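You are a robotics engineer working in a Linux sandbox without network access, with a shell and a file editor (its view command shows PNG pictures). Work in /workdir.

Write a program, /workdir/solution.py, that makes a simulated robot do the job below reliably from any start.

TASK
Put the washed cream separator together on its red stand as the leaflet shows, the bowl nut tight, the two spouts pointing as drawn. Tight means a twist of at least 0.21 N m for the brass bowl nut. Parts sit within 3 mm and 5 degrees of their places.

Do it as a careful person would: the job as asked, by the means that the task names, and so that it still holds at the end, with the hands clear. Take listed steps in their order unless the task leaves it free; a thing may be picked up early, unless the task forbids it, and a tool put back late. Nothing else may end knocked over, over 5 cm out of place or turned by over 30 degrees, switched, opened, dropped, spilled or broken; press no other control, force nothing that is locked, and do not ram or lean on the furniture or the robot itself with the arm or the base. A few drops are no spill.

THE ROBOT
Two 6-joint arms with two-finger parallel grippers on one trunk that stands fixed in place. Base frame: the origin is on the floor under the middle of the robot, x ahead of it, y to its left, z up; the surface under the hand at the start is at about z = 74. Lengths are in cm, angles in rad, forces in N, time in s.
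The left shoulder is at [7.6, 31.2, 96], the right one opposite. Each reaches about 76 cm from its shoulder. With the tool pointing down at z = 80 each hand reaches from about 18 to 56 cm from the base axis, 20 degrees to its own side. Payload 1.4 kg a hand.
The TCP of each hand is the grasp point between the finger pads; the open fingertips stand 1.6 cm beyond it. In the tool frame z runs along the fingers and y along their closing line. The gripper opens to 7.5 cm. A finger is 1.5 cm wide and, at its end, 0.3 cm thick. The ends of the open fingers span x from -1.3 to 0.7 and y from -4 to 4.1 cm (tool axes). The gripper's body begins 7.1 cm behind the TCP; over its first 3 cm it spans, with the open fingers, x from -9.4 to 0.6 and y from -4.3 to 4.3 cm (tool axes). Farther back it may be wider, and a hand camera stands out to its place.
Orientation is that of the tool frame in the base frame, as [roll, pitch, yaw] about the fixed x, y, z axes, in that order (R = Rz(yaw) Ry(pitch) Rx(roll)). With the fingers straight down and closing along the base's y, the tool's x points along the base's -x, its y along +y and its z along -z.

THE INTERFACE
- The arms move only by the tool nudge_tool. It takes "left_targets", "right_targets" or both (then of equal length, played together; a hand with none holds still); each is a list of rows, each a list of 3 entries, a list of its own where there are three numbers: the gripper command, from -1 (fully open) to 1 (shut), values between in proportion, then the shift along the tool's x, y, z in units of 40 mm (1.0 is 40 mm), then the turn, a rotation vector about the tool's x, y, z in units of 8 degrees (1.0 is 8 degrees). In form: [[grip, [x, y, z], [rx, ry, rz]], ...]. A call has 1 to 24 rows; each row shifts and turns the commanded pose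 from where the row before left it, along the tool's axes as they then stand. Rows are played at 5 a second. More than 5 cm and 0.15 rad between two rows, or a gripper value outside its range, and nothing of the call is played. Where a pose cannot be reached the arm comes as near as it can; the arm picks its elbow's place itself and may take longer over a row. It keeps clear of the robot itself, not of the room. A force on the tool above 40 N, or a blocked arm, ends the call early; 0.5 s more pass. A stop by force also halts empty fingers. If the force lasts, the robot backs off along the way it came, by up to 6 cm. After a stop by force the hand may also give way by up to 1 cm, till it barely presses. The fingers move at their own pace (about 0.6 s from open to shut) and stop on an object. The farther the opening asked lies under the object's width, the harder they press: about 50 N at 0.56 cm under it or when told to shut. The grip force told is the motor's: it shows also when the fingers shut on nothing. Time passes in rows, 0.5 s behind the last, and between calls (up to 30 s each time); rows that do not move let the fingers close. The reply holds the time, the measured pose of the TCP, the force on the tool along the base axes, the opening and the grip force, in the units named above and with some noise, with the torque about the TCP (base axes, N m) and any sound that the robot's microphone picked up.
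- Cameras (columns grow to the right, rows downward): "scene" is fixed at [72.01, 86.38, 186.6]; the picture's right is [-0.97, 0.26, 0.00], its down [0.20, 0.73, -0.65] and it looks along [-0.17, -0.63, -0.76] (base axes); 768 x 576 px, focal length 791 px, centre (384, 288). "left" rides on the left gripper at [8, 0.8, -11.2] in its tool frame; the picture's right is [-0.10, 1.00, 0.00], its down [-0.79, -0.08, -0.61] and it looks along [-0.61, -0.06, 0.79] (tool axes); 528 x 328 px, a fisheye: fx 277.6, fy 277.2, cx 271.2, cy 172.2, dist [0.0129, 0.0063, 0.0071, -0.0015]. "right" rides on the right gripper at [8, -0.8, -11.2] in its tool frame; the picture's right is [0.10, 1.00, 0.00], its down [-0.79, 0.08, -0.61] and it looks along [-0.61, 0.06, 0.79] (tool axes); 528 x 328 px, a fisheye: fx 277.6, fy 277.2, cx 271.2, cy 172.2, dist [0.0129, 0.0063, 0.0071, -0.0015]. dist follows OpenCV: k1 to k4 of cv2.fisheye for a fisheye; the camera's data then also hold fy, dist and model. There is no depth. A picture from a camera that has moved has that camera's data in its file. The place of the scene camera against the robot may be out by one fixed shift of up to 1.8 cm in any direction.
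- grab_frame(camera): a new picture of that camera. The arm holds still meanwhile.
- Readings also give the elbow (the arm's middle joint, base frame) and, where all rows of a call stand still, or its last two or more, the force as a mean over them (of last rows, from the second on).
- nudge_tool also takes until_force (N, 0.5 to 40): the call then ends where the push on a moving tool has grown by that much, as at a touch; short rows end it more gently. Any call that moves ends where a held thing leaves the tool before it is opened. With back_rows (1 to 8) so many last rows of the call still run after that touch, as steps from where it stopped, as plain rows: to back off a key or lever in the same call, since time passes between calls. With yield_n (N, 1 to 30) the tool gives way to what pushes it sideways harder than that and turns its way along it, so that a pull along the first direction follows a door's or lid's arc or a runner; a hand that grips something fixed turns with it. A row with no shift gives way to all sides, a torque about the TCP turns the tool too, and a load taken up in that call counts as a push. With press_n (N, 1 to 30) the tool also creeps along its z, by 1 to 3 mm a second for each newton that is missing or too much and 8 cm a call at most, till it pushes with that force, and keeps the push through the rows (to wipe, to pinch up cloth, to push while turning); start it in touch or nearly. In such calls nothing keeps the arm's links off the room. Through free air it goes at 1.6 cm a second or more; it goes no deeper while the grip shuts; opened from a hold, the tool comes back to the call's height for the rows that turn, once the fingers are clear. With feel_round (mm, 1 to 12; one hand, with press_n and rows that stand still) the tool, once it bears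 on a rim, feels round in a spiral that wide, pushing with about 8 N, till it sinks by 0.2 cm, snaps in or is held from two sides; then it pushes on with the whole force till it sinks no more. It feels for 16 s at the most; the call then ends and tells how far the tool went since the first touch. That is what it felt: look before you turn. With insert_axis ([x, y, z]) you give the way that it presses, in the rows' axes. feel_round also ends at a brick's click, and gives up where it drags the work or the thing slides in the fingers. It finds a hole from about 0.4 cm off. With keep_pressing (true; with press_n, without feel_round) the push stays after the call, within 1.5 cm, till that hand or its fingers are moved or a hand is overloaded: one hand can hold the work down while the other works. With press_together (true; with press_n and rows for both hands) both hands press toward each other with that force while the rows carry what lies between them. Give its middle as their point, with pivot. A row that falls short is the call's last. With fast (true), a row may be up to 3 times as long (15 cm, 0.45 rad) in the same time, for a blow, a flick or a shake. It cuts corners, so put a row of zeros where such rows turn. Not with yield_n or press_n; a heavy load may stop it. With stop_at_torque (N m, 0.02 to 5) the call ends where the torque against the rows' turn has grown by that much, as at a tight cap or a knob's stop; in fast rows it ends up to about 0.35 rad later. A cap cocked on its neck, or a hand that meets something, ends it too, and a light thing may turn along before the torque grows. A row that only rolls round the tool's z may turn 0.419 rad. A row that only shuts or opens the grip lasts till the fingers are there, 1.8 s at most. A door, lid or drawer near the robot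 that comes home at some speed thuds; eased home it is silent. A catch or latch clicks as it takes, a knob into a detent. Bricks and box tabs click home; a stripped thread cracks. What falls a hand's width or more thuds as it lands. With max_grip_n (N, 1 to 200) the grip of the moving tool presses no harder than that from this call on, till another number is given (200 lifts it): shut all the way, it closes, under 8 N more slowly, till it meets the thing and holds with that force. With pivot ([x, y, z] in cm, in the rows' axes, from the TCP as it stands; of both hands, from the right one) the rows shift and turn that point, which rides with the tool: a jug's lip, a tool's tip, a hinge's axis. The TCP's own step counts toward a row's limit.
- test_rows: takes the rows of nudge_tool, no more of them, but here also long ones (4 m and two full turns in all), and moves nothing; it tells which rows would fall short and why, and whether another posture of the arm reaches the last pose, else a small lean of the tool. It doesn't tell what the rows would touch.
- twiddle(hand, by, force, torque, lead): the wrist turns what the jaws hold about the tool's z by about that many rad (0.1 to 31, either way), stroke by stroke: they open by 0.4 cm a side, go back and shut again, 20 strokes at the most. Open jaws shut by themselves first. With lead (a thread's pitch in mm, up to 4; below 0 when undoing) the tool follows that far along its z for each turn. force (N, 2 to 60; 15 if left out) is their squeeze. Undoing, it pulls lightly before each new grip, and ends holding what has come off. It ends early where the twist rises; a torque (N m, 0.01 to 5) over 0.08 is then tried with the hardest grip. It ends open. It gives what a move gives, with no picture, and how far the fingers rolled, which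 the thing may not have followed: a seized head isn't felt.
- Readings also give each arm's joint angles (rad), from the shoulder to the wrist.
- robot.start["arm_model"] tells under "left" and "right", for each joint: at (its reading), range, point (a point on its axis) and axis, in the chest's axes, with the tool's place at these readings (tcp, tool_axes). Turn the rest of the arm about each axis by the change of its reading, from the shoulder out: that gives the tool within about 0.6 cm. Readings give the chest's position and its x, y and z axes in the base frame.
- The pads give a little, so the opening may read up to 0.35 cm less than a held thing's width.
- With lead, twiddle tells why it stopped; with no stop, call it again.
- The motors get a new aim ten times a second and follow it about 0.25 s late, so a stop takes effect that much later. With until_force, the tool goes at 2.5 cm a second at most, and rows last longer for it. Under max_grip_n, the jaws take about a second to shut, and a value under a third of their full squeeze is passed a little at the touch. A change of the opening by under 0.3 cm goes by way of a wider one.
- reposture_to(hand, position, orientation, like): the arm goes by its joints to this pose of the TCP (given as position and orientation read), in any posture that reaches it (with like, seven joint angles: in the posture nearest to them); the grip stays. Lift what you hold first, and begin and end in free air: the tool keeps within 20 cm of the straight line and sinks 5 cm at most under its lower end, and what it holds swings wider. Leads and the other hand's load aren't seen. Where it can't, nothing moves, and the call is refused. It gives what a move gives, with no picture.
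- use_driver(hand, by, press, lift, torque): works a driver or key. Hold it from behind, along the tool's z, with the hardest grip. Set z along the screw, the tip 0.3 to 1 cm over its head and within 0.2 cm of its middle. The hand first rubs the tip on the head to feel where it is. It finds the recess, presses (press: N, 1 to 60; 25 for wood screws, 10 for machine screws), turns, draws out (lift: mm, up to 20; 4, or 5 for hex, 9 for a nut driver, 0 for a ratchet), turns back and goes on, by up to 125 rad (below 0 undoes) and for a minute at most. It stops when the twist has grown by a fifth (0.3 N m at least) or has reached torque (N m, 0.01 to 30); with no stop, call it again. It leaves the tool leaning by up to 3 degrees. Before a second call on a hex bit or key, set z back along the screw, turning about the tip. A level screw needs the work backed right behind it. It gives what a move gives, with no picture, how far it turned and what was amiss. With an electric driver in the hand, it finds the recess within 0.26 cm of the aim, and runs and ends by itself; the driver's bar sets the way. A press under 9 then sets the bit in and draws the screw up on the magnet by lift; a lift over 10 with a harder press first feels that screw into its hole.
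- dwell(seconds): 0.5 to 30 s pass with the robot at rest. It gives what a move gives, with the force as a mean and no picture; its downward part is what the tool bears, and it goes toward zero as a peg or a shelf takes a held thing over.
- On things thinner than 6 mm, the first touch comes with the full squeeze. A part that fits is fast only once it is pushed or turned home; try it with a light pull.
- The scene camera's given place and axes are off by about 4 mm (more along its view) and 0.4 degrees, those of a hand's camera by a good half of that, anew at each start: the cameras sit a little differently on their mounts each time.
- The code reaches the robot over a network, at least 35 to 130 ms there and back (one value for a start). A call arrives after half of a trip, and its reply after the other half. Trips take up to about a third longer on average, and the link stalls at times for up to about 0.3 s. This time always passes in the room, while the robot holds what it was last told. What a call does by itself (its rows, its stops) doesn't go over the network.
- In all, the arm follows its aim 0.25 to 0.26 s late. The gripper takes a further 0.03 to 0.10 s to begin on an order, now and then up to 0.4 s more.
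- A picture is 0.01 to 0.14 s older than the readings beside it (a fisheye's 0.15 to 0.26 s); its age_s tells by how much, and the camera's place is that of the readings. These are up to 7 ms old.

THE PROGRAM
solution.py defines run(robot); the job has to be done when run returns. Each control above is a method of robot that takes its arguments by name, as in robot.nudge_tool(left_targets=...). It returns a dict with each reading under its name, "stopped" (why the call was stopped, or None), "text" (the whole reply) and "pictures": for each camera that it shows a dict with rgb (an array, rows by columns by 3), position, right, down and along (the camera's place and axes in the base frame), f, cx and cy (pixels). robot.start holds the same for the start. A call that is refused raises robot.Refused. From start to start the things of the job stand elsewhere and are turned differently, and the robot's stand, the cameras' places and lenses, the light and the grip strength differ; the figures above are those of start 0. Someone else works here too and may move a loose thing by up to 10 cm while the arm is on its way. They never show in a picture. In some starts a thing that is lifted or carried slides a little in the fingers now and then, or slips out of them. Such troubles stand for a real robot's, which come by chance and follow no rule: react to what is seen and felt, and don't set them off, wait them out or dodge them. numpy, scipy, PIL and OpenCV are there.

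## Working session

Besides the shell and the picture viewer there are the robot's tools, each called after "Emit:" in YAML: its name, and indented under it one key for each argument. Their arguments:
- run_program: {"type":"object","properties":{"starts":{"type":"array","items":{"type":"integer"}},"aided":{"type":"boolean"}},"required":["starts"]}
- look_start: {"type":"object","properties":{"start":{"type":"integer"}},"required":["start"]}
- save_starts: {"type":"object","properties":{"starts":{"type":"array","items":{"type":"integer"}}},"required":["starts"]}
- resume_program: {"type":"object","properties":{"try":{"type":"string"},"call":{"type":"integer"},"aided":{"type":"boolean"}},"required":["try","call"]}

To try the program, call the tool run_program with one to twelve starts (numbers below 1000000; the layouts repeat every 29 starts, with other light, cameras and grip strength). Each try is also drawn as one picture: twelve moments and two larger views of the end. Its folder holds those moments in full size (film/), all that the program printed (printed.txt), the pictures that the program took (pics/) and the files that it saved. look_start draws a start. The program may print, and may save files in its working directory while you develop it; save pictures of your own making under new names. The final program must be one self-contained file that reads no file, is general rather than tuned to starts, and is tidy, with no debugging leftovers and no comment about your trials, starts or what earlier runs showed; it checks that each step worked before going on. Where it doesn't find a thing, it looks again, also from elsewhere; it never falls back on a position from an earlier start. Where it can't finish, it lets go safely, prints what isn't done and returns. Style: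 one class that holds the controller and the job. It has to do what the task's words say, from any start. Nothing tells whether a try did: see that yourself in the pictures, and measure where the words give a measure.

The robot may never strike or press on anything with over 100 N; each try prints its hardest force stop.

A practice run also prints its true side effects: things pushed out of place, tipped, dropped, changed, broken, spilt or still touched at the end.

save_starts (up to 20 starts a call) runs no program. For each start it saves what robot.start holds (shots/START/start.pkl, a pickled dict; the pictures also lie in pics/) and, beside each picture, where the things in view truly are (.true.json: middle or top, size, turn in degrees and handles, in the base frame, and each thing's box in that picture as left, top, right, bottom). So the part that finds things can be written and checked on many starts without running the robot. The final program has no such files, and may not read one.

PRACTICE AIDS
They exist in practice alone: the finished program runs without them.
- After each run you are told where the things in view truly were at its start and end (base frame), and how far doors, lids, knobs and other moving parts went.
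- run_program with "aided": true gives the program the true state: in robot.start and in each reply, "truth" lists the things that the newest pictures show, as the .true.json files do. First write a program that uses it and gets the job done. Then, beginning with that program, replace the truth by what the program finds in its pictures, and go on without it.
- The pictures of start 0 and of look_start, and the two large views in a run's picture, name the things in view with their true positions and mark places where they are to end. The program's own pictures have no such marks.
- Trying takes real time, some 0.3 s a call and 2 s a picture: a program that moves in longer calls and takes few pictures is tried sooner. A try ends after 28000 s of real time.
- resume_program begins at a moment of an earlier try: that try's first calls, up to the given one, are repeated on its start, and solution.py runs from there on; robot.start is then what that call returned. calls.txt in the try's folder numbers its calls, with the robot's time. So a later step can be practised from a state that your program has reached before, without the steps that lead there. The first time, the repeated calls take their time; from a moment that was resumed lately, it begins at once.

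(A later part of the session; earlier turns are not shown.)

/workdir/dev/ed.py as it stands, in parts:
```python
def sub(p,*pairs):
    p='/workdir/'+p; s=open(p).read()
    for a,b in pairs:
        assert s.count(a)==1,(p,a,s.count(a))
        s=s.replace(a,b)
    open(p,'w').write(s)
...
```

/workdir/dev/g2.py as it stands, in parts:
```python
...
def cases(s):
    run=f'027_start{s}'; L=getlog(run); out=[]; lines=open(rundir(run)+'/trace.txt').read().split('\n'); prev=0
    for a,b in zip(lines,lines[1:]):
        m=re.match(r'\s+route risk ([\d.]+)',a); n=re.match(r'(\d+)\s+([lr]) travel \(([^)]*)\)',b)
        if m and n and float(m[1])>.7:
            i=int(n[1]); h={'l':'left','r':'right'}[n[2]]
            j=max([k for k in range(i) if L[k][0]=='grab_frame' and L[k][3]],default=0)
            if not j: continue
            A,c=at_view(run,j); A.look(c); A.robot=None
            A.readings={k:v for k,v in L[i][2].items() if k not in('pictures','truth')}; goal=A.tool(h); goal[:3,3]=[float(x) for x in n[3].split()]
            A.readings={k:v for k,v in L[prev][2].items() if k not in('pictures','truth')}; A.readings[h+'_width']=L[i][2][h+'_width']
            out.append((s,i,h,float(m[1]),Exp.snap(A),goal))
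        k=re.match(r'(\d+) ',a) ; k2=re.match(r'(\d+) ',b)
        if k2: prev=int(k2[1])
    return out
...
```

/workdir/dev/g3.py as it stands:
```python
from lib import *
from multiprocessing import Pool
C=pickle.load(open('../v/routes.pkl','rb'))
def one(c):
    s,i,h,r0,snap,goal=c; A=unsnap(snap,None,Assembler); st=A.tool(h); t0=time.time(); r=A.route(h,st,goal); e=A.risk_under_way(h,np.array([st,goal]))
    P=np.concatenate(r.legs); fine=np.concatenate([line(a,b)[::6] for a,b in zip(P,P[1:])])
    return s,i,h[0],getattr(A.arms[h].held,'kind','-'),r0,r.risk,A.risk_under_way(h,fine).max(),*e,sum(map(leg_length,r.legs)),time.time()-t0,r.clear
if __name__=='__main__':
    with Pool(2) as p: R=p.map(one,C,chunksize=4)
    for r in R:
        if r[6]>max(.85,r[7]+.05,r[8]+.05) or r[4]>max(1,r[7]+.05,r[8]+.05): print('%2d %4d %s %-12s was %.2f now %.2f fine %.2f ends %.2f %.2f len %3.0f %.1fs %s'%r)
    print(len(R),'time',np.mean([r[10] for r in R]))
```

```bash
cd /workdir; cat src/b_vision.py
```

```text
# ---------------------------------------------------------------- shapes

def turned(*profile):
    """A solid of revolution; its (radius, height) profile runs out along the foot, up and in again."""
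    profile = np.array(profile, float)
    sides = np.roll(profile, -1, 0) - profile
    bends = np.abs(wrap(azimuth(sides) - azimuth(np.roll(sides, 1, 0))))
    rims = np.flatnonzero((bends > 35 * DEG) & (profile[:, 0] > 0.25))
    filled = np.zeros((int(20 * profile[:, 1].max()) + 320, int(20 * profile[:, 0].max()) + 160), np.uint8)
    cv2.fillPoly(filled, [np.int32(np.round(20 * profile + [0, 160]))], 1)
    gaps = (cv2.distanceTransform(1 - filled, cv2.DIST_L2, 0) - cv2.distanceTransform(filled, cv2.DIST_L2, 0)) / 20
    radius, height = profile.max(0)
    return Record(profile=profile, sides=sides, rims=rims, gaps=gaps, radius=radius, height=height,
                  slender=height > 4 * radius)


def gap_to(shape, radii, heights):
    """How far points at these radii and heights are from a solid, up to 8 cm."""
    rows, columns = shape.gaps.shape
    return shape.gaps[np.clip(20 * heights + 160.5, 0, rows - 1).astype(int),
                      np.minimum(20 * radii + 0.5, columns - 1).astype(int)]


SHAPES = {
    "stand": turned((0, 0), (6.9, 0), (6.9, .68), (6.46, .6), (5.78, 6.2), (5.74, 6.55), (5.56, 6.82), (5.26, 6.95),
                    (4.5, 6.97), (4.51, 7.5), (3.99, 7.53), (4, 6.98), (1.4, 6.97), (1.4, 7.76), (.33, 7.76),
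                    (.33, 8.5), (.24, 8.72), (0, 8.8)),
    "base": turned((0, 0), (3.5, 0), (3.5, .83), (2.8, .82), (2.8, 1.19), (.6, 1.2), (.6, 8.26), (.41, 8.81),
                   (.31, 8.81), (.31, 7), (0, 7)),
    "ring": turned((2.9, .02), (3.25, .02), (3.25, .46), (2.9, .46)),
    "holder": turned((0, 0), (2.7, 0), (1.44, 1.8), (.89, 1.8), (.88, 4.3), (.8, 4.6), (.63, 4.6), (.63, 1), (0, 1)),
    "silver disc": turned((0, 0), (2.7, 0), (1.46, 1.83), (.92, 1.83), (.92, .2), (0, .2)),
    "brass disc": turned((0, 0), (2.7, 0), (1.44, 1.8), (1.24, 1.8), (1.24, 2.8), (.94, 2.8), (.94, .2), (0, .2)),
    "hood": turned((0, 0), (3.2, 0), (3.2, 2.94), (1.69, 5.18), (1.69, 6), (.6, 6), (.6, 4), (0, 4)),
    "nut": turned((.62, 0), (1.39, 0), (1.39, 1.3), (.62, 1.3)),
    "white spout": turned((4.7, 0), (5, 0), (5, 4.55), (5.8, 4.55), (5.8, 6.6), (5.5, 6.6), (5.5, 4.8), (4.2, 4.8),
                          (4.2, 5.45), (3.9, 5.5), (3.9, 4.5), (4.7, 4.5)),
    "yellow spout": turned((2.6, 0), (5.2, 0), (5.2, .62), (5.8, .62), (5.79, 4), (5.46, 4), (5.48, .9), (2.9, .92),
                           (2.9, 1.5), (2.6, 1.5)),
    "chamber": turned((0, 0), (5.2, 0), (5.2, .62), (5.8, .62), (5.8, 3.58), (5.46, 3.58), (5.46, 1.02), (3.1, 1.02),
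                      (3.1, 1.68), (2.78, 1.58), (2.76, 1.02), (0, 1.02)),
    "float": turned((0, 0), (2.38, 0), (2.57, .17), (2.6, 1.79), (2.42, 2), (0, 2)),
    "tank": turned((0, 0), (5.2, 0), (5.2, .6), (5.7, .6), (7.35, 2.58), (7.52, 3), (8.54, 8.36), (8.25, 8.47),
                   (7.24, 3.07), (7.07, 2.69), (5.44, 1.05), (1.1, 1.05), (1.1, 2.85), (.72, 2.85), (.6, 2.6),
                   (.6, .9), (0, .9)),
    "plug": turned((0, 0), (.535, 0), (.535, 7.4), (1.085, 7.7), (1.085, 9.3), (.89, 9.5), (0, 9.5)),
}

# What some parts lie on when they are laid out: a peg of the drying board, its socket, or two rails.
PEG = turned((0, 0), (4.6, 0), (4.6, 1.3), (1.1, 1.3), (1.1, 4.3), (.7, 4.3), (.7, 5.2), (0, 5.2))
RESTS = {"silver disc": PEG, "brass disc": PEG,
         "plug": turned((0, 0), (4.6, 0), (4.6, 1.3), (1.05, 1.3), (1.05, 4.1), (0, 4.1)),
         "ring": turned((0, 0), (4.5, 0), (4.5, 1.1), (0, 1.1))}

# A spout's pipe: points along its axis, and its radius.
PIPES = {"white spout": (np.linspace((6.4, 0, 5.55), (11.2, 0, 4.95), 12), 0.78),
         "yellow spout": (np.linspace((6.4, 0, 2.15), (11.2, 0, 1.5), 12), 0.7)}

# The ranges of redness, blueness and lightness against the table.
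COLOURS = {
    "grey": ((.09, .19), (.07, .24), (-.8, 2)), "brass": ((.22, .52), (-1.6, -.35), (-1.2, 2)),
    "blue": ((-.8, -.12), (.35, 1), (-1.2, 1)), "orange": ((.6, 1.3), (-1, -.2), (-.8, 1)),
    "red": ((.45, 1.6), (0, .45), (-1.8, .3)), "black": ((0, .3), (-.02, .4), (-3, -.55)),
    "white": ((.08, .2), (0, .24), (-.15, 2)), "table": ((-.02, .02), (-.03, .03), (-.6, .4)),
}
LOOKS = {kind: Record(colour=colour, foot=foot) for kind, colour, foot in (
    ("stand", "red", 0), ("chamber", "blue", 0), ("yellow spout", "brass", 0), ("tank", "grey", 0),
    ("white spout", "grey", 0), ("float", "orange", 0), ("brass disc", "brass", 2.8), ("base", "grey", 0),
    ("hood", "grey", 0), ("silver disc", "grey", 2.8), ("holder", "grey", 0), ("ring", "black", 1.4),
    ("plug", "black", 1.4), ("nut", "brass", 0))}

# One finger as (x, outward from its pad, z) in tool axes: the lines that its camera sees, and its bulk.
FINGER_LINES = (np.array([(-3.18, 0, -2.2), (-2.02, 0, -.3), (-.32, 0, 1.65)]),
                np.array([(.6, .31, .98), (.65, .49, -.3), (.7, .68, -1.5), (.75, 1.39, -3.3), (.8, 1.95, -4.8)]))
FINGER_FACES = ConvexHull([(.7, -.1, 1.75), (-.45, -.1, 1.75), (.7, .4, 1.75), (-2.2, -.1, -.2), (-6, -.1, -5),
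                           (.9, -.1, -5), (.9, 2.2, -5), (-3, 2.2, -5)]).equations
PALM_FACES = ConvexHull([(x, y, z) for x in (-9.4, 1.2) for y in (-6.5, 6.5) for z in (-8, -4.6)]).equations
PLATFORM_FACES = ConvexHull(list(product(*PLATFORM.T))).equations


def behind_turned(shape, points, eye):
    """Whether the solid stands between each point and the eye, all in its own frame."""
    length = norm(eye - points)[:, None]
    way = (eye - points) / length
    rise = np.where(np.abs(shape.sides[:, 1]) < 1e-3, 1e-3, shape.sides[:, 1])
    slope = shape.sides[:, 0] / rise
    radius, growth = shape.profile[:, 0] + slope * (points[:, 2:] - shape.profile[:, 1]), slope * way[:, 2:]
    a = (way[:, :2] ** 2).sum(1, keepdims=True) - growth ** 2 + 1e-12
    b = (points[:, :2] * way[:, :2]).sum(1, keepdims=True) - radius * growth
    square = b * b - a * ((points[:, :2] ** 2).sum(1, keepdims=True) - radius ** 2)
    t = (np.array([-1, 1])[:, None, None] * np.sqrt(np.maximum(square, 0)) - b) / a
    share = (points[:, 2:] + t * way[:, 2:] - shape.profile[:, 1]) / rise
    return ((square > 0) & (t > 0.06) & (t < length) & (share >= 0) & (share <= 1)).any((0, 2))


def behind_convex(faces, points, eye):
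    start = points @ faces[:, :3].T + faces[:, 3]
    end = faces[:, :3] @ eye + faces[:, 3]
    crossing = start / np.where(np.abs(start - end) < 1e-9, 1e-9, start - end)
    enter = np.where(start > end, crossing, 0).max(1)
    leave = np.where(start > end, 1, crossing).min(1)
    return np.maximum(enter, 0) < np.minimum(leave, 1)


def behind_gripper(width, points, eye):
    """Whether palm or fingers hide points given in tool axes."""
    hidden = behind_convex(PALM_FACES, points, eye)
    for mirror in np.array([(1, 1, 1), (1, -1, 1)]):
        pad = np.array([0, width / 2, 0])
        hidden |= behind_convex(FINGER_FACES, points * mirror - pad, eye * mirror - pad)
    return hidden


def divide(lengths, spacing, least):
    """Cuts lines of these lengths into pieces: for the middle of each piece, its line and its share of that line."""
    counts = np.maximum(least, (lengths / spacing).astype(int))
    lines = np.repeat(np.arange(len(counts)), counts)
    return lines, (np.arange(len(lines)) + 0.5 - (np.cumsum(counts) - counts)[lines]) / counts[lines]


def turned_outline(shape, eye, spacing):
    """Points along the rims and silhouette that the eye sees, with their directions, in the solid's frame."""
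    rims, turns = divide(2 * np.pi * shape.profile[shape.rims, 0], spacing, 8)
    steep = np.flatnonzero((shape.sides[:, 1] >= 0.25) & (shape.profile[:, 0] > 0))
    (radii, heights), (widenings, rises) = shape.profile[steep].T, shape.sides[steep].T
    cosines = (radii + widenings / rises * (eye[2] - heights)) / (np.hypot(eye[0], eye[1]) + 1e-6)
    sides, shares = divide(np.repeat(np.hypot(widenings, rises), 2), spacing, np.repeat(np.abs(cosines) < 1, 2))
    grazing = np.abs(cosines[sides // 2]) < 1
    sides, shares, signs = sides[grazing] // 2, shares[grazing, None], 2 * (sides[grazing] % 2) - 1
    outs = heading(azimuth(eye) + np.r_[2 * np.pi * turns, signs * np.arccos(cosines[sides])])
    profile = np.vstack([shape.profile[shape.rims[rims]], shape.profile[steep[sides]] + shares * shape.sides[steep[sides]]])
    slopes = unit(shape.sides[steep[sides]])
    points = profile[:, :1] * outs + profile[:, 1:] * UP
    directions = np.vstack([cross(UP, outs[:len(rims)]), slopes[:, :1] * outs[len(rims):] + slopes[:, 1:] * UP])
    seen = ~behind_turned(shape, points + 0.02 * outs * (directions[:, 2:] != 0), eye)
    return points[seen], directions[seen]


def mark_outline(kind, eyes):
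    """The mark that shows which way a thing faces: the stand's label or a spout's pipe, both along its x.

    For each eye, gives its outline with directions, points on it and points beside it, in the thing's frame.
    """
    if kind == "stand":
        def on_side(angles, heights):
            return (6.55 - 0.121 * heights)[:, None] * heading(angles * DEG) + heights[:, None] * UP
        ends, heights = np.repeat([-1.0, 1.0], 12), np.tile(np.linspace(3.3, 5, 12), 2)
        mark = [on_side(34.4 * ends, heights), np.tile(UP, (24, 1)), on_side(ends * np.tile([32, 30, 15], 8), heights),
                on_side(ends * np.tile([37, 39, 43], 8), heights)]
        return np.broadcast_to(np.array(mark)[:, None], (4, len(eyes), 24, 3))
    axis, radius = PIPES[kind]
    axis, along = np.vstack([axis, axis]), unit(axis[-1] - axis[0])
    aside = radius * unit(cross(along, eyes[:, None] - axis)) * np.repeat([-1, 1], 12)[:, None]
    return np.array([axis + aside, along + 0 * aside, axis + 0.5 * aside, axis + 1.6 * aside])


def finger_outline(width):
    points, directions = [], []
    for line in FINGER_LINES:
        for start, end in zip(line, line[1:]):
            count = int(norm(end - start) / 0.15)
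            shares = (np.arange(count)[:, None] + 0.5) / count
            for mirror in np.array([(1, 1, 1), (1, -1, 1)]):
                points.append((start + shares * (end - start) + [0, width / 2, 0]) * mirror)
                directions.append(np.tile(unit(end - start) * mirror, (count, 1)))
    return np.vstack(points), np.vstack(directions)


# ---------------------------------------------------------------- pictures

def picture_pose(picture):
    axes = np.array([picture["right"], picture["down"], picture["along"]]).T
    return pose(picture["position"], Rotation.from_matrix(axes).as_matrix())


def make_view(picture):
    """A picture with its lens, its tones evened out, and its edge strength in eight directions."""
    tones = np.sqrt(picture["rgb"].astype(np.float32) + 4)
    tones *= 10 / np.median(tones)
    soft = cv2.GaussianBlur(tones, (0, 0), 1.0)
    dx, dy = cv2.Sobel(soft, cv2.CV_32F, 1, 0) / 8, cv2.Sobel(soft, cv2.CV_32F, 0, 1) / 8
    xx, xy, yy = dot(dx, dx), dot(dx, dy), dot(dy, dy)
    slopes = np.array([np.sqrt(np.abs(c * c * xx + 2 * c * s * xy + s * s * yy))
                       for c, s, _ in heading(np.arange(8) * np.pi / 8).tolist()])
    edges = np.uint8(255.5 - 51 / (np.maximum(slopes - np.roll(slopes, 4, 0), 0) + 0.2))
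    return Record(rgb=picture["rgb"], tones=cv2.GaussianBlur(tones, (0, 0), 0.6), edges=edges,
                  size=np.array(tones.shape[1::-1]), focal=np.array([picture["f"], picture.get("fy", picture["f"])]),
                  centre=np.array([picture["cx"], picture["cy"]]) - 0.5, fisheye=picture.get("dist"),
                  given=picture_pose(picture), pose=picture_pose(picture), colours={}, fits={}, found={})


def seen(view, thing):
    """True if the view showed the thing, False if it was missing there, None if it was out of sight."""
    return view.found.get(thing.slot.start)


def project(view, points):
    x, y, z = view.pose[:3, :3].T @ (points - view.pose[:3, 3]).reshape(-1, 3).T
    if view.fisheye is None:
        scale = 1 / np.maximum(z, 1e-3)
    else:
        off_axis = np.sqrt(x * x + y * y) + 1e-9
        angle = np.minimum(np.arctan2(off_axis, z), 1.5)
        scale = angle * np.polyval([*view.fisheye[::-1], 1], angle ** 2) / off_axis
    pixels = vector(x * scale * view.focal[0] + view.centre[0], y * scale * view.focal[1] + view.centre[1])
    return pixels.reshape(*points.shape[:-1], 2)


def in_picture(view, pixels, border=4):
    return ((pixels > border) & (pixels < view.size - 1 - border)).all(-1)


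def sample(image, pixels):
    """The image between its pixels; pixels is a table of (column, row)."""
    return cv2.remap(image, pixels.astype(np.float32), None, cv2.INTER_LINEAR, borderMode=cv2.BORDER_REPLICATE)


def edge_strength(view, pixels, normals):
    direction = np.round(azimuth(normals) * 8 / np.pi).astype(int) % 8
    column, row = (np.clip(pixels[..., k] + 0.5, 0, view.size[k] - 1).astype(int) for k in (0, 1))
    return view.edges.take((direction * view.size[1] + row) * view.size[0] + column) / 255


def outline_in(view, points, directions):
    """Where an outline falls in the picture, its normals there, and how its pixels follow a shift."""
    pixels, *shifted = project(view, points + 0.01 * np.eye(4, 3, -1)[:, None])
    flow = (vector(*shifted) - pixels[..., None]) / 0.01
    along = unit(np.einsum("nij,nj->ni", flow, directions))
    return pixels, along[:, ::-1] * [-1, 1], flow


def nearest_edges(view, pixels, normals, width):
    """How far along each normal the likeliest edge lies, and how clear it is (0 to 1)."""
    offsets = np.arange(-width - 1, width + 1.01, 0.5)
    line = pixels[:, None] + normals[:, None] * offsets[:, None]
    along = (normals[:, ::-1] * [-1, 1])[:, None]
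    tones = sum(sample(view.tones, line + k * along) for k in (-1, 0, 1)) / 3
    slope = norm(tones[:, 2:] - tones[:, :-2])
    left, middle, right, offsets = slope[:, :-2], slope[:, 1:-1], slope[:, 2:], offsets[2:-2]
    merit = ((middle >= right) & (middle > left)) * middle / (middle + 0.4) * np.exp(-1.4 * (offsets / width) ** 2)
    best = np.arange(len(pixels)), merit.argmax(1)
    left, middle, right, found = left[best], middle[best], right[best], merit[best] > 0
    distance = offsets[best[1]] + 0.25 * (left - right) / np.minimum(left - 2 * middle + right, -1e-6)
    return distance * found, found * middle ** 2 / (middle ** 2 + 0.09)


def body_flow(view, points, directions, origin):
    """An outline's pixels and normals, and how they follow a shift of the body and a turn about its origin."""
    pixels, normals, flow = outline_in(view, points, directions)
    flow = np.concatenate([flow, cross((points - origin)[:, None], flow)], -1)
    return pixels, normals, flow, np.einsum("ni,nij->nj", normals, flow)


def best_step(view, points, directions, origin, spread):
    """The step within the given covariance that lays an outline best onto the picture's edges."""
    thin = slice(None, None, max(1, len(points) // 100))
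    pixels, normals, flow, slopes = body_flow(view, points[thin], directions[thin], origin)
    root = np.linalg.cholesky(spread)
    gains, axes = np.linalg.eigh(root.T @ slopes.T @ slopes @ root / len(slopes))
    counts = np.minimum(2.5 * np.sqrt(np.maximum(gains[2:], 0)), (2, 5, 14, 20)).astype(int)
    grid = np.stack(np.meshgrid(*[np.arange(-n, n + 1) * 3 / (n + 0.5) for n in counts]), -1).reshape(-1, 4)
    grid = grid[(grid ** 2).sum(1) < 10]
    steps = grid @ (root @ axes[:, 2:]).T
    moved = pixels + (steps @ flow.reshape(-1, 6).T).reshape(len(steps), -1, 2)
    return steps[np.argmax(60 * edge_strength(view, moved, normals).mean(1) - 0.5 * (grid ** 2).sum(1))]


def fit_outline(view, trace, start, spread):
    """Fits a body's pose to the picture, from a guess and its covariance; None if too little shows.

    trace(pose) gives the body's visible outline. The score is the share of it that lies on edges.
    """
    points, directions = trace(start)
    if len(points) < 16:
        return None
    stiffness = np.linalg.inv(spread)
    step = best_step(view, points, directions, start[:3, 3], spread)
    for widths in ((4, 4, 3), (2.5, 2, 1.5)):
        traced = stepped(start, step)
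        points, directions = trace(traced)
        if len(points) < 16:
            return None
        for width in widths:
            found = stepped(start, step)
            since = found @ inverse(traced)
            pixels, normals, _, slopes = body_flow(view, transform(since, points), directions @ since[:3, :3].T,
                                                   found[:3, 3])
            distance, clarity = nearest_edges(view, pixels, normals, width)
            weights = clarity / (1 + (distance / (0.3 * width)) ** 2) / (0.15 + len(points) / 400)
            covariance = np.linalg.inv(stiffness + slopes.T @ (slopes * weights[:, None]))
            step = step + covariance @ (slopes.T @ (weights * distance) - stiffness @ step)
    score = np.mean(edge_strength(view, pixels, normals) * np.exp(-0.5 * (distance / 0.8) ** 2) * (clarity > 0))
    return Record(pose=stepped(start, step), step=step, covariance=covariance, score=score, points=len(points),
                  surprise=step @ stiffness @ step)


def tints(view):
    """Redness, blueness and lightness of each pixel against those of the green table."""
    logs = np.log(cv2.GaussianBlur(view.rgb.astype(np.float32), (0, 0), 0.8) + 6)
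    values = np.stack([logs[..., 0] - logs[..., 1], logs[..., 2] - logs[..., 1], logs[..., 1]], -1)
    pixels = project(view, np.mgrid[25:70, -45:45, TABLE:TABLE + 1].reshape(3, -1).T)
    table = sample(values, pixels[None])[0][in_picture(view, pixels)]
    green = table[(table[:, 0] < -0.02) & (table[:, 1] < -0.05)]
    if len(green) < 50:
        return values - np.float32([-0.14, -0.22, np.median(values[..., 2])])
    alike = norm((green[:, None] - green[::10]) * [1, 1, 0.15]) < 0.05
    return values - np.median(green[alike[:, alike.sum(0).argmax()]], 0)


def colour_map(view, colour):
    """How well each pixel fits the colour, from 0 to 1."""
    if not view.colours:
        view.tints = tints(view)
    if colour not in view.colours:
        low, high = np.float32(COLOURS[colour]).T
        beyond = np.maximum(np.maximum(low - view.tints, view.tints - high), 0) / np.float32([0.05, 0.05, 0.2])
        view.colours[colour] = np.uint8(255 * np.exp(-0.5 * dot(beyond, beyond)) + 0.5)
    return np.float32(view.colours[colour]) / 255


def surface_points(shape, count):
    """Points spread evenly over a solid."""
    areas = np.r_[0, np.cumsum(norm(shape.sides) * (shape.profile + shape.sides / 2)[:, 0])]
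    marks = np.interp((np.arange(count) + 0.5) / count, areas / areas[-1], np.arange(len(areas)))
    radius, height = (shape.profile[marks.astype(int)] + (marks % 1)[:, None] * shape.sides[marks.astype(int)]).T
    return radius[:, None] * heading(2.4 * np.arange(count)) + height[:, None] * UP


def outer_points(kind):
    """Points over a part, its rims and its pipe."""
    shape = SHAPES[kind]
    rims = [radius * heading(np.arange(12) * np.pi / 6) + height * UP
            for radius, height in shape.profile[[1, shape.profile[:, 0].argmax()]]]
    return np.vstack([surface_points(shape, 30), *rims, *PIPES.get(kind, ())[:1]])


def colour_share(view, colours, places, points):
    return np.concatenate([sample(colours, project(view, part[:, None] + points)).mean(1)
                           for part in np.array_split(places, len(places) // 9999 + 1)])


def likeness(view, colours, shape, places):
    """How much the picture looks like this solid standing at each of these neighbouring places."""
    eye = view.pose[:3, 3] - places.mean(0)
    inside, right, turns = 0.95 * surface_points(shape, 40), unit(cross(UP, eye)), np.arange(6)[:, None, None]
    beside = (inside + 0.7 * (np.cos(turns) * right + np.sin(turns) * cross(unit(eye), right))).reshape(-1, 3)
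    beside = np.vstack([beside[~behind_turned(shape, 2 * beside - eye, eye)], (shape.radius + 1) * right])
    beside = beside[::max(1, len(beside) // 24)]
    points, directions = turned_outline(shape, eye, max(0.2, shape.radius / 5))
    normals = outline_in(view, points + places.mean(0), directions)[1]
    pixels = project(view, places[:, None] + points)
    edges = (edge_strength(view, pixels, normals) * in_picture(view, pixels)).mean(1)
    return edges + 0.4 * (colour_share(view, colours, places, inside) - colour_share(view, colours, places, beside))


def likely_places(view, kind, foot, is_free):
    """The free places within reach where the picture looks like a thing of this kind, the likeliest first."""
    shape, colours = SHAPES[kind], colour_map(view, LOOKS[kind].colour)
    grid = np.mgrid[10:92:0.9, -100:85:0.9, :1].reshape(3, -1).T + (TABLE + foot) * UP
    grid = grid[(np.hypot(grid[:, 0] - 6, np.abs(grid[:, 1]) - 30) < 86) & is_free(grid)
                & in_picture(view, project(view, grid + shape.height / 2 * UP))
                & (norm(grid - view.pose[:3, 3]) < view.focal[0] / 3.9)]
    if not len(grid):
        return []
    inside = colour_share(view, colours, grid, 0.8 * surface_points(shape, 16))
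    around = colour_share(view, colours, grid, (shape.radius + 1.5) * heading(np.arange(12) * np.pi / 6))
    grid = grid[(inside > 0.3) & (around < inside + 0.1) & (around < 0.8)]
    blocks, fine = (grid[:, :2] // 4.5) @ [100, 1], np.mgrid[-0.3:0.4:0.3, -0.3:0.4:0.3, :1].reshape(3, -1).T
    found = []
    for block in np.unique(blocks):
        places = (grid[blocks == block, None] + fine).reshape(-1, 3)
        merits = likeness(view, colours, shape, places)
        found.append(Record(merit=merits.max(), place=places[merits.argmax()]))
    return sorted(found, key=lambda find: -find.merit)
```

```bash
cd /workdir/dev; cat lib.py ed.py p3.py; python - <<'E'
from ed import *
sub('dev/g2.py',("A.readings={k:v for k,v in L[prev][2].items() if k not in('pictures','truth')};","pv=max(k for k in range(prev+1) if 'right_orientation' in L[k][2]); A.readings={k:v for k,v in L[pv][2].items() if k not in('pictures','truth')};"))
E
time python g2.py && time python g3.py
```

```text
import pickle,json,glob,sys,time,os
sys.path.insert(0,'/workdir/dev')
from mont import mont
_s=''.join(open(f).read() for f in sorted(glob.glob('/workdir/src/[a-m]_*.py')))+open('/workdir/dev/exp.py').read().replace("open('trace.txt','w',buffering=1)","sys.stdout")
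open('/workdir/v/all.py','w').write(_s)
exec(compile(_s,'/workdir/v/all.py','exec'))
def shot_truth(s):
    out=[]
    for f in glob.glob(f'/workdir/shots/{s}/pics/*.true.json'):
        for t in truth_list(json.load(open(f))['things']):
            if not any(o[0]==t[0] and np.linalg.norm(o[1]-t[1])<1 for o in out): out.append(t[:3])
    return out
def overlay(A,view,sc=2,gam=.7,things=None):
    im=cv2.resize((255*(view.rgb[...,::-1]/255.)**gam).astype(np.uint8),None,fx=sc,fy=sc,interpolation=cv2.INTER_CUBIC)
    for t in things or A.things:
        P,_=A.tracer(view,t)(A.thing_pose(t))
        for u in np.round((project(view,P)+.5)*sc-.5).astype(int): im[u[1],u[0]]=(255,0,255)
    return im
def rundir(run): return glob.glob(f'/workdir/runs/{run}' if '_' in run else f'/workdir/runs/{run}*')[0]
_L={}
def getlog(run):
    if run not in _L:
        _L.clear(); f=open(rundir(run)+'/log.pkl','rb'); L=pickle.load(f)
        if not isinstance(L,list):
            L=[L]
            try:
                while 1: L.append(pickle.load(f))
            except Exception: pass
        _L[run]=L
    return _L[run]
class Fake:
    n0=0; count=0; truth=[]; views=[]
    def __init__(s,r): s.r=r; s.truth=truth_list(r.get('truth',[]))
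    def grab_frame(s,camera): return s.r
def at_view(run,i,cls=None):
    n,k,r,snap=getlog(run)[i]; return unsnap(snap,Fake(r),cls or Assembler),k['camera']
def replay_views(run):
    for i,(n,k,r,snap) in enumerate(getlog(run)):
        if n=='grab_frame' and snap: yield (i,*at_view(run,i))
def bright(im,g=.6): return (255*(im[...,::-1]/255.)**g).astype(np.uint8)
def sub(p,*pairs):
    p='/workdir/'+p; s=open(p).read()
    for a,b in pairs:
        assert s.count(a)==1,(p,a,s.count(a))
        s=s.replace(a,b)
    open(p,'w').write(s)
def between(p,a,b,new):
    p='/workdir/'+p; s=open(p).read(); i=s.index(a); j=s.index(b,i) if b else len(s)
    open(p,'w').write(s[:i]+new+s[j:])
from lib import *
from multiprocessing import Pool
LAY=pickle.load(open('../v/layouts.pkl','rb'))
def build(s):
    S=pickle.load(open(f'../shots/{s}/start.pkl','rb')); R=Fake(S); R.start=S; A=Assembler(R)
    o=list(LAY[s])
    if not any(k=='stand' for k,_,_ in o): o.append(('stand',np.array({25:(48,-2,74.),2:(48,-7,74.),4:(48,-2,74),23:(53,3,74)}[s],float),np.pi))
    for k,p,a in o:
        t=A.add_thing(k,p,(.02,.02,.02)); t.yaw=a
        if k=='stand': t.yaw=3*np.pi/4 if s in(0,18,26) else np.pi
    return A
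def one(s):
    A=build(s); later=A.imagined(); out=f'{s}: '
    for step in LEAFLET:
        for t in later.waiting(step.kind)[:1]:
            p=later.plan(t,later.target(step))
            if 1e9>p.cost>1.8:
                tool=pose(later.place(t),spin(p.bearing*UP))@p.approach; q,sp=later.joints(p.hand,tool)
                out+=f'\n    {t.kind}{f2(later.place(t)[:2],0)} {p.hand} cost {p.cost:.1f} tilt {np.arccos(-p.grip[2,2])/DEG:.0f} short {(p.grip-p.approach)[0,3]:.1f} askew {wrap(p.bearing-azimuth(later.place(t)-arm_base(p.hand)))/DEG:.0f} elbow {q[2]:.2f} spare {sp:.1f} pickrisk {later.risk(p.hand,tool[None],p.way.opening,alone=True)[0]:.2f}'
            later.assume(t,later.target(step))
    return out
if __name__=='__main__':
    with Pool(2) as p:
        for o in p.map(one,[int(a) for a in sys.argv[1:]] or range(29)): print(o)
231
 0  379 l -            was 1.73 now 1.18 fine 1.18 ends 0.22 1.18 len 111 1.0s True
 0  380 l -            was 1.73 now 1.18 fine 1.18 ends 1.18 1.13 len  35 0.8s True
 0  381 l -            was 1.73 now 1.17 fine 1.17 ends 1.17 1.11 len  33 0.8s True
 0  382 l -            was 1.72 now 1.17 fine 1.17 ends 1.17 1.06 len  33 0.5s True
 0  383 l -            was 1.69 now 1.19 fine 1.19 ends 1.19 1.04 len  32 0.4s True
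 0  384 l -            was 1.69 now 1.18 fine 1.18 ends 1.18 1.03 len  32 0.7s True
 0  385 l -            was 1.68 now 1.17 fine 1.17 ends 1.17 1.01 len  31 0.6s True
 0  386 l -            was 1.65 now 1.16 fine 1.16 ends 1.16 0.96 len  25 0.6s True
 0  387 l -            was 1.62 now 1.18 fine 1.18 ends 1.18 0.95 len  25 0.6s True
 0  388 l -            was 1.62 now 1.18 fine 1.18 ends 1.18 0.94 len  25 0.5s True
 0  389 l -            was 1.61 now 1.19 fine 1.19 ends 1.19 0.92 len  25 0.4s True
 0  390 l -            was 1.59 now 1.19 fine 1.19 ends 1.19 0.92 len  21 0.5s True
 0  392 l -            was 1.59 now 1.19 fine 1.19 ends 1.19 0.91 len  21 0.4s True
 0  393 l -            was 1.57 now 1.18 fine 1.18 ends 1.18 0.89 len  21 0.7s True
 0  394 l -            was 1.55 now 1.20 fine 1.20 ends 1.19 0.88 len  21 0.6s True
 0  396 l -            was 1.54 now 1.18 fine 1.18 ends 1.18 0.88 len  21 0.6s True
 0  397 l -            was 1.53 now 1.18 fine 1.18 ends 1.18 0.88 len  21 0.6s True
 0  398 l -            was 1.52 now 1.17 fine 1.17 ends 1.17 0.87 len  21 0.4s True
 0  400 l -            was 1.51 now 1.18 fine 1.18 ends 1.18 0.84 len  21 0.4s True
 0  401 l -            was 1.48 now 1.18 fine 1.18 ends 1.18 0.86 len  28 0.6s True
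 0  411 l nut          was 1.56 now 0.81 fine 0.81 ends 0.81 0.49 len  53 0.9s True
 0  587 l -            was 1.19 now 1.01 fine 1.01 ends 0.71 1.01 len  69 1.1s True
 0  589 l -            was 1.19 now 0.99 fine 0.99 ends 0.62 0.99 len  13 0.7s True
 0  591 l -            was 1.17 now 1.00 fine 1.00 ends 0.63 1.00 len  13 0.5s True
 0  777 r -            was 1.06 now 0.52 fine 0.52 ends 0.35 0.52 len  69 1.7s True
 0  786 r plug         was 1.31 now 1.00 fine 1.00 ends 1.00 0.00 len  76 2.2s True
 3  199 l silver disc  was 1.02 now 0.94 fine 0.94 ends 0.94 0.48 len  48 0.7s True
 3  529 l -            was 1.13 now 0.30 fine 0.30 ends 0.00 0.30 len  10 0.3s True
 3  597 r -            was 1.09 now 0.46 fine 0.46 ends 0.42 0.40 len  92 1.3s True
 3  608 r chamber      was 1.17 now 0.59 fine 0.60 ends 0.52 0.47 len  54 1.5s True
 6  567 l -            was 1.09 now 0.64 fine 0.65 ends 0.64 0.34 len  60 0.6s True
 6  636 r -            was 1.36 now 0.32 fine 0.32 ends 0.16 0.32 len  50 0.6s True
 6  645 r yellow spout was 1.19 now 0.47 fine 0.47 ends 0.40 0.42 len  79 0.8s True
 6  710 r chamber      was 1.50 now 1.43 fine 1.43 ends 1.43 0.38 len  75 1.6s True
10  109 l holder       was 1.42 now 1.11 fine 1.11 ends 1.11 0.44 len  34 1.3s True
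12  182 l silver disc  was 1.02 now 0.92 fine 0.92 ends 0.92 0.48 len  59 0.7s True
12  212 l silver disc  was 1.06 now 0.98 fine 0.98 ends 0.98 0.46 len  41 0.8s True
12  238 l silver disc  was 1.06 now 0.94 fine 0.94 ends 0.94 0.46 len  49 0.7s True
12  268 l silver disc  was 1.06 now 0.92 fine 0.92 ends 0.92 0.48 len  57 0.9s True
12  684 l -            was 1.15 now 0.31 fine 0.31 ends 0.00 0.31 len  11 0.3s True
12  950 l plug         was 1.15 now 0.92 fine 0.92 ends 0.92 0.00 len  48 1.5s True
13  219 l silver disc  was 1.04 now 0.90 fine 0.90 ends 0.90 0.44 len  51 0.8s True
13  313 l silver disc  was 1.06 now 0.98 fine 0.98 ends 0.98 0.46 len  49 1.0s True
16  594 r -            was 1.13 now 0.31 fine 0.31 ends 0.18 0.31 len  80 0.7s True
16  628 r -            was 1.13 now 0.31 fine 0.31 ends 0.00 0.31 len  15 0.2s True
18  441 l -            was 1.19 now 0.86 fine 0.86 ends 0.86 0.47 len 126 1.0s True
26   72 r -            was 1.35 now 1.00 fine 1.00 ends 0.21 1.00 len  35 0.5s True
26   94 r -            was 1.36 now 1.00 fine 1.00 ends 0.05 1.00 len  44 0.5s True
26  116 r -            was 1.33 now 0.99 fine 0.99 ends 0.04 0.99 len  45 0.4s True
26  138 r -            was 1.31 now 0.99 fine 0.99 ends 0.04 0.99 len  44 0.3s True
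26  160 r -            was 1.32 now 1.01 fine 1.01 ends 0.06 1.01 len  44 0.4s True
26  182 r -            was 1.34 now 1.00 fine 1.00 ends 0.04 1.00 len  44 0.4s True
26  204 r -            was 1.31 now 0.97 fine 0.97 ends 0.06 0.97 len  44 0.4s True
26  226 r -            was 1.31 now 0.98 fine 0.98 ends 0.05 0.98 len  44 0.4s True
26  248 r -            was 1.31 now 0.98 fine 0.98 ends 0.06 0.98 len  45 0.5s True
231 time 0.8396334328176656
real	1m44.735s
user	3m2.082s
sys	0m8.677s

real	1m39.165s
user	3m10.618s
sys	0m0.947s
```

```bash
cd /workdir/runs; for s in 3 10 16 18 20 28; do echo == $s; grep -E "^END (stand|white|yellow|chamber|tank|plug|float|base|nut)" 027_start$s/trace.txt | cut -c1-150; done; ls 027_start3; cat ../dev/tr.py
```

```text
== 3
END stand(52.61 2.37 74.03) yaw-178.6±0.5 (0.00 0.00 0.00)
END chamber(52.63 2.37 90.43) TRUE(0.47 0.53 -0.03) tilt0 (0.03 0.00 16.40)
END float(52.62 2.33 91.50) (0.01 -0.03 17.47)
END yellow spout(52.49 2.43 87.02) yaw-89.1±0.5 TRUE(0.51 0.52 -0.02) tilt0 yaw-88.0 (-0.11 0.06 12.99)
END base(52.61 2.37 81.81) (0.00 0.01 7.78)
END plug(52.56 2.35 94.39) TRUE(0.84 0.35 -0.09) tilt6 (-0.04 -0.02 20.36)
END nut(52.51 2.38 89.08) (-0.10 0.02 15.05)
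END tank(52.56 2.35 93.51) TRUE(0.54 0.55 -0.11) tilt0 (-0.04 -0.02 19.47)
END white spout(52.60 2.41 81.01) yaw91.5±0.5 TRUE(0.45 0.55 -0.01) tilt0 yaw93.0 (-0.01 0.04 6.98)
== 10
END stand(52.93 8.03 74.01) yaw179.5±0.5 (0.00 0.00 0.00)
END float(53.02 7.95 91.49) (0.10 -0.08 17.48)
END nut(52.79 7.91 89.14) (-0.14 -0.12 15.13)
END white spout(52.94 8.00 81.03) yaw89.4±0.5 TRUE(0.06 -0.05 -0.03) tilt0 yaw90.0 (0.01 -0.03 7.01)
END yellow spout(52.99 8.02 87.03) yaw-92.6±0.5 TRUE(0.06 -0.07 -0.03) tilt0 yaw-91.0 (0.06 -0.01 13.02)
END base(52.91 7.97 81.81) (-0.02 -0.06 7.79)
END plug(52.92 8.08 94.43) TRUE(0.18 -0.08 -0.03) tilt0 (-0.01 0.05 20.41)
END chamber(52.97 7.95 90.45) TRUE(0.03 0.05 -0.05) tilt0 (0.05 -0.08 16.44)
END tank(52.88 8.06 93.50) TRUE(0.12 0.04 -0.10) tilt0 (-0.04 0.04 19.49)
== 16
END stand(52.89 -2.16 74.02) yaw-178.1±0.5 (0.00 0.00 0.00)
END yellow spout(52.82 -1.95 87.03) yaw-87.2±0.5 TRUE(0.03 0.10 -0.03) tilt0 yaw-87.0 (-0.07 0.21 13.00)
END float(52.94 -2.05 91.54) (0.05 0.11 17.52)
END chamber(52.91 -1.91 90.44) TRUE(0.09 0.11 -0.04) tilt0 (0.02 0.25 16.41)
END nut(52.86 -2.18 89.09) (-0.02 -0.02 15.07)
END white spout(52.84 -2.09 81.04) yaw94.2±0.5 TRUE(0.11 0.15 -0.04) tilt0 yaw95.0 (-0.05 0.07 7.01)
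END tank(52.95 -1.98 93.43) TRUE(0.05 0.18 -0.03) tilt0 (0.06 0.18 19.40)
END plug(52.95 -1.97 94.41) TRUE(0.05 0.17 -0.01) tilt0 (0.06 0.19 20.39)
END base(52.86 -2.14 81.82) (-0.03 0.02 7.80)
== 18
END stand(42.97 -39.35 73.99) yaw135.4±0.5 (0.00 0.00 0.00)
END float(42.95 -39.42 91.45) TRUE(0.35 0.62 -0.05) tilt0 (-0.02 -0.07 17.46)
END yellow spout(42.96 -39.36 87.03) yaw-134.4±0.5 TRUE(0.21 0.51 -0.03) tilt0 yaw-134.0 (-0.00 -0.01 13.03)
END chamber(42.96 -39.38 90.44) TRUE(0.24 0.58 -0.04) tilt0 (-0.01 -0.03 16.44)
END nut(42.85 -39.25 89.19) TRUE(0.35 0.35 -0.09) tilt0 yaw19.0 base(43.2 -38.9 81.8) t0 y-150.0 (-0.12 0.10 15.19)
END base(42.89 -39.32 81.87) TRUE(0.31 0.42 -0.07) tilt0 (-0.08 0.02 7.87)
END tank(42.91 -39.35 93.49) TRUE(0.19 0.55 -0.09) tilt0 (-0.06 -0.00 19.50)
END plug(42.91 -39.35 94.40) TRUE(0.19 0.55 -0.00) tilt0 (-0.06 -0.00 20.41)
END white spout(42.93 -39.46 81.02) yaw47.2±0.5 TRUE(0.16 0.44 -0.02) tilt0 yaw48.0 (-0.03 -0.11 7.03)
== 20
END stand(47.69 2.81 74.02) yaw178.2±0.5 (0.00 0.00 0.00)
END float(47.74 2.94 91.58) (0.05 0.13 17.55)
END chamber(47.74 2.97 90.52) TRUE(0.36 0.23 -0.12) tilt0 (0.05 0.16 16.50)
END yellow spout(47.69 2.89 87.06) yaw-92.0±2.7 TRUE(0.31 0.16 -0.06) tilt0 yaw-90.0 (0.01 0.08 13.04)
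END white spout(47.65 2.87 81.05) yaw90.1±0.5 TRUE(0.25 0.18 -0.05) tilt0 yaw90.0 (-0.04 0.07 7.03)
END base(47.67 2.81 81.81) (-0.02 0.00 7.79)
END plug(47.89 3.05 94.46) TRUE(0.31 0.05 -0.06) tilt0 (0.21 0.25 20.44)
END nut(47.64 2.78 89.14) (-0.05 -0.02 15.12)
END tank(47.86 3.05 93.57) TRUE(0.34 0.15 -0.17) tilt0 (0.18 0.25 19.55)
== 28
END stand(57.50 3.01 74.02) yaw-179.8±0.5 (0.00 0.00 0.00)
END float(57.34 3.22 91.47) (-0.16 0.21 17.45)
END chamber(57.52 3.39 90.46) TRUE(0.48 -0.09 -0.06) tilt0 (0.01 0.37 16.44)
END yellow spout(57.50 3.30 87.06) yaw-88.3±0.5 TRUE(0.55 -0.05 -0.06) tilt0 yaw-87.0 (-0.00 0.28 13.05)
END white spout(57.49 3.19 81.08) yaw90.0±0.5 TRUE(0.51 -0.04 -0.08) tilt0 yaw90.0 (-0.02 0.18 7.06)
END plug(57.35 3.51 94.29) TRUE(0.25 0.09 0.01) tilt5 (-0.15 0.49 20.27)
END base(57.42 3.07 81.86) (-0.08 0.05 7.84)
END tank(57.41 3.52 93.47) TRUE(0.49 -0.02 -0.07) tilt0 (-0.09 0.51 19.45)
END nut(57.47 3.06 89.14) (-0.04 0.04 15.12)
calls.txt
ck_0_50.pkl
ck_10_297.pkl
ck_11_317.pkl
ck_12_560.pkl
ck_13_595.pkl
ck_14_622.pkl
ck_15_645.pkl
ck_16_672.pkl
ck_17_710.pkl
ck_1_73.pkl
ck_2_94.pkl
ck_3_114.pkl
ck_4_139.pkl
ck_5_164.pkl
ck_6_191.pkl
ck_7_216.pkl
ck_8_248.pkl
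ck_9_272.pkl
film
film.png
log.pkl
pics
printed.txt
solution.py
trace.txt
from lib import *
L=getlog(sys.argv[1])
for i in map(int,sys.argv[3:]):
    T=L[i][2].get('truth',[]); T=T['things'] if isinstance(T,dict) else T
    for t in T:
        if any(k in t['name'] for k in sys.argv[2].split(',')): print(i,{k:v for k,v in t.items() if k not in('box','size','handles')})
```

```bash
cd /workdir/runs; grep -n "STEP tank" 027_start28/trace.txt; awk '/STEP tank/{p=1} p' 027_start28/trace.txt | grep -v "^END\|route" | cut -c1-190 | head -70
```

```text
851:STEP tank t 1242
STEP tank t 1242
PLAN tank right cost 0.24 tilt 65 askew 35 floor 6.2 (-0.3 8.2 7.3) 0.1s
707   l travel (17.0 53.6 100.0) miss (0.53 0.52 0.12) (0.2 0.5 -1.2) F(-0 -2 -2) Tz-0.01/0.01 w7.51 g0.0 
709   r travel (75.7 -29.5 85.6) miss (-0.09 -0.13 -0.58) (-0.7 0.4 -0.6) F(-7 0 1) Tz0.04/0.05 w2.18 g0.1 
710 LOOK right ok 1 lost [] True 0.61 tank(79.94 -36.47 73.98) TRUE(0.46 0.17 0.02) tilt0
711   r pick (75.6 -29.5 84.0) miss (0.15 -0.02 0.28) (-0.5 -0.8 -0.1) F(1 -2 1) Tz0.02/-0.02 w2.18 g0.1 
712   r settle (75.6 -29.5 84.0) miss (0.16 -0.01 0.56) (-0.0 -0.6 0.4) F(8 -1 -1) Tz0.01/0.01 w2.18 g0.0 
713   r settle (75.6 -29.5 84.0) miss (-0.26 0.05 -0.33) (0.3 0.6 0.2) F(-3 1 -1) Tz-0.03/0.02 w2.18 g0.0 
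714   r settle (75.6 -29.5 84.0) miss (-0.02 0.07 0.05) (0.1 -0.1 0.0) F(8 -1 -3) Tz-0.02/0.01 w2.18 g0.0 
715   r pick (75.6 -29.5 81.3) miss (0.01 -0.07 -0.36) (0.2 -0.2 -0.1) F(1 -0 1) Tz-0.01/0.0 w2.18 g0.2 
716   r settle (75.6 -29.5 81.3) miss (0.02 -0.02 0.09) (0.1 0.2 0.1) F(-7 0 3) Tz0.01/0.0 w2.18 g0.1 
717   r shut F(-3 0 1) Tz-0.09/0.0 w0.58 g57.8 
718   r open F(-6 1 2) Tz-0.06/0.02 w2.16 g0.0 
719   r pick (75.6 -29.5 85.6) miss (-0.01 -0.01 0.18) (-0.6 -0.4 -0.3) F(0 1 -2) Tz-0.01/0.01 w2.16 g0.0 
PRINT Trying again: the fingers missed the tank.
PLAN tank right cost 0.23 tilt 65 askew -35 floor 6.2 (-0.3 -8.2 7.3) 0.1s
720   r travel (74.5 -42.6 85.6) miss (-0.20 -0.31 -0.54) (-0.6 0.2 -0.6) F(-8 0 1) Tz0.03/0.03 w2.16 g0.0 
721 LOOK right ok 1 lost [] True 0.56 tank(79.26 -36.94 73.99) TRUE(0.54 0.54 0.01) tilt0
722   r travel (73.8 -43.1 85.6) miss (0.01 -0.15 0.40) (-1.0 -1.0 -0.0) F(8 -0 -2) Tz-0.05/0.03 w2.16 g0.0 
723 LOOK right ok 1 lost [] True 0.47 tank(79.22 -36.89 74.03) TRUE(0.58 0.49 -0.03) tilt0
724   r pick (73.7 -43.0 84.0) miss (-0.11 -0.04 -0.25) (0.0 0.4 -0.5) F(6 -0 -0) Tz0.02/0.01 w2.16 g0.0 
725   r settle (73.7 -43.0 84.0) miss (-0.08 -0.01 -0.20) (0.1 0.4 -0.2) F(-5 0 0) Tz0.02/0.0 w2.16 g0.0 
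726   r pick (73.7 -43.0 81.4) miss (0.04 0.01 -0.07) (-0.0 -0.1 -0.0) F(-1 0 2) Tz-0.01/0.04 w2.16 g0.0 
727   r shut F(-6 2 2) Tz0.03/0.03 w0.47 g58.3 
728   r pick (73.6 -43.1 83.9) miss (0.49 -0.04 1.29) (-0.1 -2.0 0.1) F(1 0 -4) Tz0.0/0.02 w0.41 g58.5 
729 LOOK right ok 1 lost [] True 0.51 tank(77.91 -36.51 75.15) lean0.9 TRUE(0.69 0.31 -0.45) tilt1
730 LOOK scene ok 7 lost [] True 0.57 tank(78.00 -36.33 75.06) lean0.6 TRUE(0.60 0.13 -0.26) tilt1
731   r travel (62.1 -3.6 103.5) miss (0.20 0.48 -0.11) (0.3 -1.0 -0.2) F(-8 -2 -5) Tz0.01/0.01 w0.41 g57.6 
732 LOOK right ok 1 lost [] True 0.50 tank(57.10 2.44 96.28) lean0.9 TRUE(0.70 0.06 -0.48) tilt1
733 LOOK scene ok 7 lost [] True 0.61 tank(57.14 2.54 96.24) lean1.1 TRUE(0.66 -0.04 -0.44) tilt1
734   r lower (62.1 -3.6 102.0) miss (0.11 0.12 0.12) (0.1 -0.8 -0.2) F(2 0 -1) Tz0.03/-0.01 w0.41 g58.1 
735 LOOK right ok 2 lost [] True 0.48 tank(57.30 2.69 94.32) lean0.6 TRUE(0.60 0.11 -0.22) tilt1
736 LOOK scene ok 6 lost [] True 0.59 tank(57.32 2.73 94.31) lean0.8 TRUE(0.58 0.07 -0.21) tilt1
737   r settle (62.1 -3.5 101.9) miss (0.09 -0.02 0.45) (0.3 -0.2 -0.1) F(6 2 -1) Tz0.05/-0.01 w0.41 g57.9 
738   r settle (62.1 -3.5 101.9) miss (-0.16 0.13 -0.01) (0.0 0.4 0.1) F(-1 -1 -4) Tz-0.05/0.02 w0.41 g57.7 
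739   r settle (62.1 -3.5 101.9) miss (0.06 -0.01 0.05) (0.1 0.1 -0.1) F(7 4 -2) Tz-0.01/0.0 w0.41 g58.2 
740   r lower (62.1 -3.5 101.3) miss (0.03 -0.16 -0.40) (-0.0 0.4 0.1) F(4 1 0) Tz-0.02/-0.02 w0.41 g58.2 
741   r lower (62.1 -3.5 100.9) miss (-0.01 -0.10 -0.50) (-0.0 0.3 0.1) F(1 1 0) Tz0.03/-0.04 w0.41 g57.9 
743   r lower (62.1 -3.5 100.9) miss (-0.11 -0.20 -0.56) (-0.4 0.8 0.5) F(-5 -2 -4) Tz-0.01/-0.02 w0.41 g58.1 
744 LOOK right ok 2 lost [] True 0.50 tank(57.71 3.33 93.97) lean1.2 TRUE(0.39 0.27 -0.17) tilt1
745 LOOK scene ok 6 lost [] True 0.58 tank(57.72 3.39 93.94) lean0.9 TRUE(0.38 0.21 -0.14) tilt1
LOWER tank False (0, 0)
746   r put (62.2 -3.3 103.6) miss (0.27 0.53 0.37) (0.4 -1.5 -0.1) F(1 1 -4) Tz-0.08/-0.01 w0.41 g57.8 
747   r travel (62.2 -3.4 103.5) miss (0.24 0.58 -0.04) (0.2 -0.7 0.0) F(-2 0 -2) Tz-0.05/-0.02 w0.41 g57.9 
748 LOOK right ok 1 lost [] True 0.52 tank(57.22 2.56 96.10) lean0.6 TRUE(0.48 0.34 -0.30) tilt1
749 LOOK scene ok 7 lost [] True 0.60 tank(57.19 2.65 96.02) lean0.7 TRUE(0.51 0.25 -0.22) tilt1
750   r lower (62.2 -3.4 102.1) miss (0.08 0.06 0.13) (0.3 -0.7 0.1) F(0 1 -1) Tz-0.01/-0.03 w0.41 g58.4 
751 LOOK right ok 2 lost [] True 0.50 tank(57.41 2.86 94.43) lean0.7 TRUE(0.49 0.14 -0.13) tilt1
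752 LOOK scene ok 5 lost [] True 0.61 tank(57.42 2.89 94.43) lean0.8 TRUE(0.48 0.11 -0.13) tilt1
753   r settle (62.3 -3.3 101.9) miss (0.09 0.01 -0.06) (0.1 -0.4 -0.0) F(-2 -0 -2) Tz-0.04/0.0 w0.41 g57.7 
754   r settle (62.3 -3.3 101.9) miss (-0.04 0.02 0.01) (0.1 0.0 -0.2) F(0 1 1) Tz-0.03/0.03 w0.41 g58.5 
755   r lower (62.3 -3.3 101.3) miss (-0.04 -0.05 0.12) (-0.1 0.1 -0.0) F(3 2 -1) Tz0.0/0.03 w0.41 g58.0 
756   r lower (62.3 -3.3 100.9) miss (-0.05 -0.05 -0.12) (-0.2 0.5 0.0) F(6 2 2) Tz0.02/-0.05 w0.41 g58.5 
757 LOOK right ok 2 lost [] True 0.58 tank(57.50 3.21 93.52) lean0.9 TRUE(0.50 0.19 -0.22) tilt1
758 LOOK scene ok 5 lost [] True 0.59 tank(57.55 3.25 93.49) lean0.6 TRUE(0.45 0.15 -0.19) tilt1
LOWER tank True (0, 0)
759   r open F(-4 -1 -2) Tz-0.04/-0.04 w2.24 g0.2 
760 LOOK right ok 1 lost [] True 0.55 tank(57.50 3.28 93.37) TRUE(0.50 0.12 0.03) tilt0
761 LOOK scene ok 6 lost [] True 0.61 tank(57.54 3.30 93.40) TRUE(0.46 0.10 -0.00) tilt0
MISFIT tank 0.71 (0.03 0.32 -0.00) lean (0.2 0.2) tank(57.55 3.32 93.42) TRUE(0.45 0.08 -0.02) tilt0
762   r withdraw (62.5 -3.0 104.5) miss (-0.17 0.06 -0.19) (-0.4 0.7 0.1) F(-3 -2 -2) Tz-0.04/0.01 w2.24 g0.0 
CK 16 762
STEP plug t 1323
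PLAN plug left cost 1.65 tilt 65 askew -0 floor 7.7 (-0.4 -0.0 8.8) 0.3s
764   r travel (17.0 -53.6 100.0) miss (-0.34 0.49 -0.08) (-0.9 -0.2 -0.4) F(-1 -0 -1) Tz0.0/0.0 w7.5 g0.0 
766   l travel (49.7 14.5 88.2) miss (-0.01 -0.06 0.04) (0.3 -0.6 -1.5) F(-3 1 1) Tz0.02/-0.02 w4.03 g0.0 
767 LOOK left ok 5 lost [] True 0.54 plug(50.06 14.34 75.56) TRUE(0.44 -0.14 -0.16) tilt0
768   l pick (49.7 14.5 86.6) miss (0.07 0.15 -0.10) (-0.1 0.1 -0.3) F(-0 -0 3) Tz0.06/-0.05 w4.03 g0.1 
769   l settle (49.7 14.5 86.6) miss (-0.01 -0.03 0.05) (0.4 -0.0 0.4) F(1 -0 2) Tz0.04/0.01 w4.03 g0.1 
770   l pick (49.7 14.5 84.4) miss (0.02 0.09 0.00) (-0.1 -0.0 0.5) F(0 0 2) Tz-0.03/-0.02 w4.03 g0.1 
```

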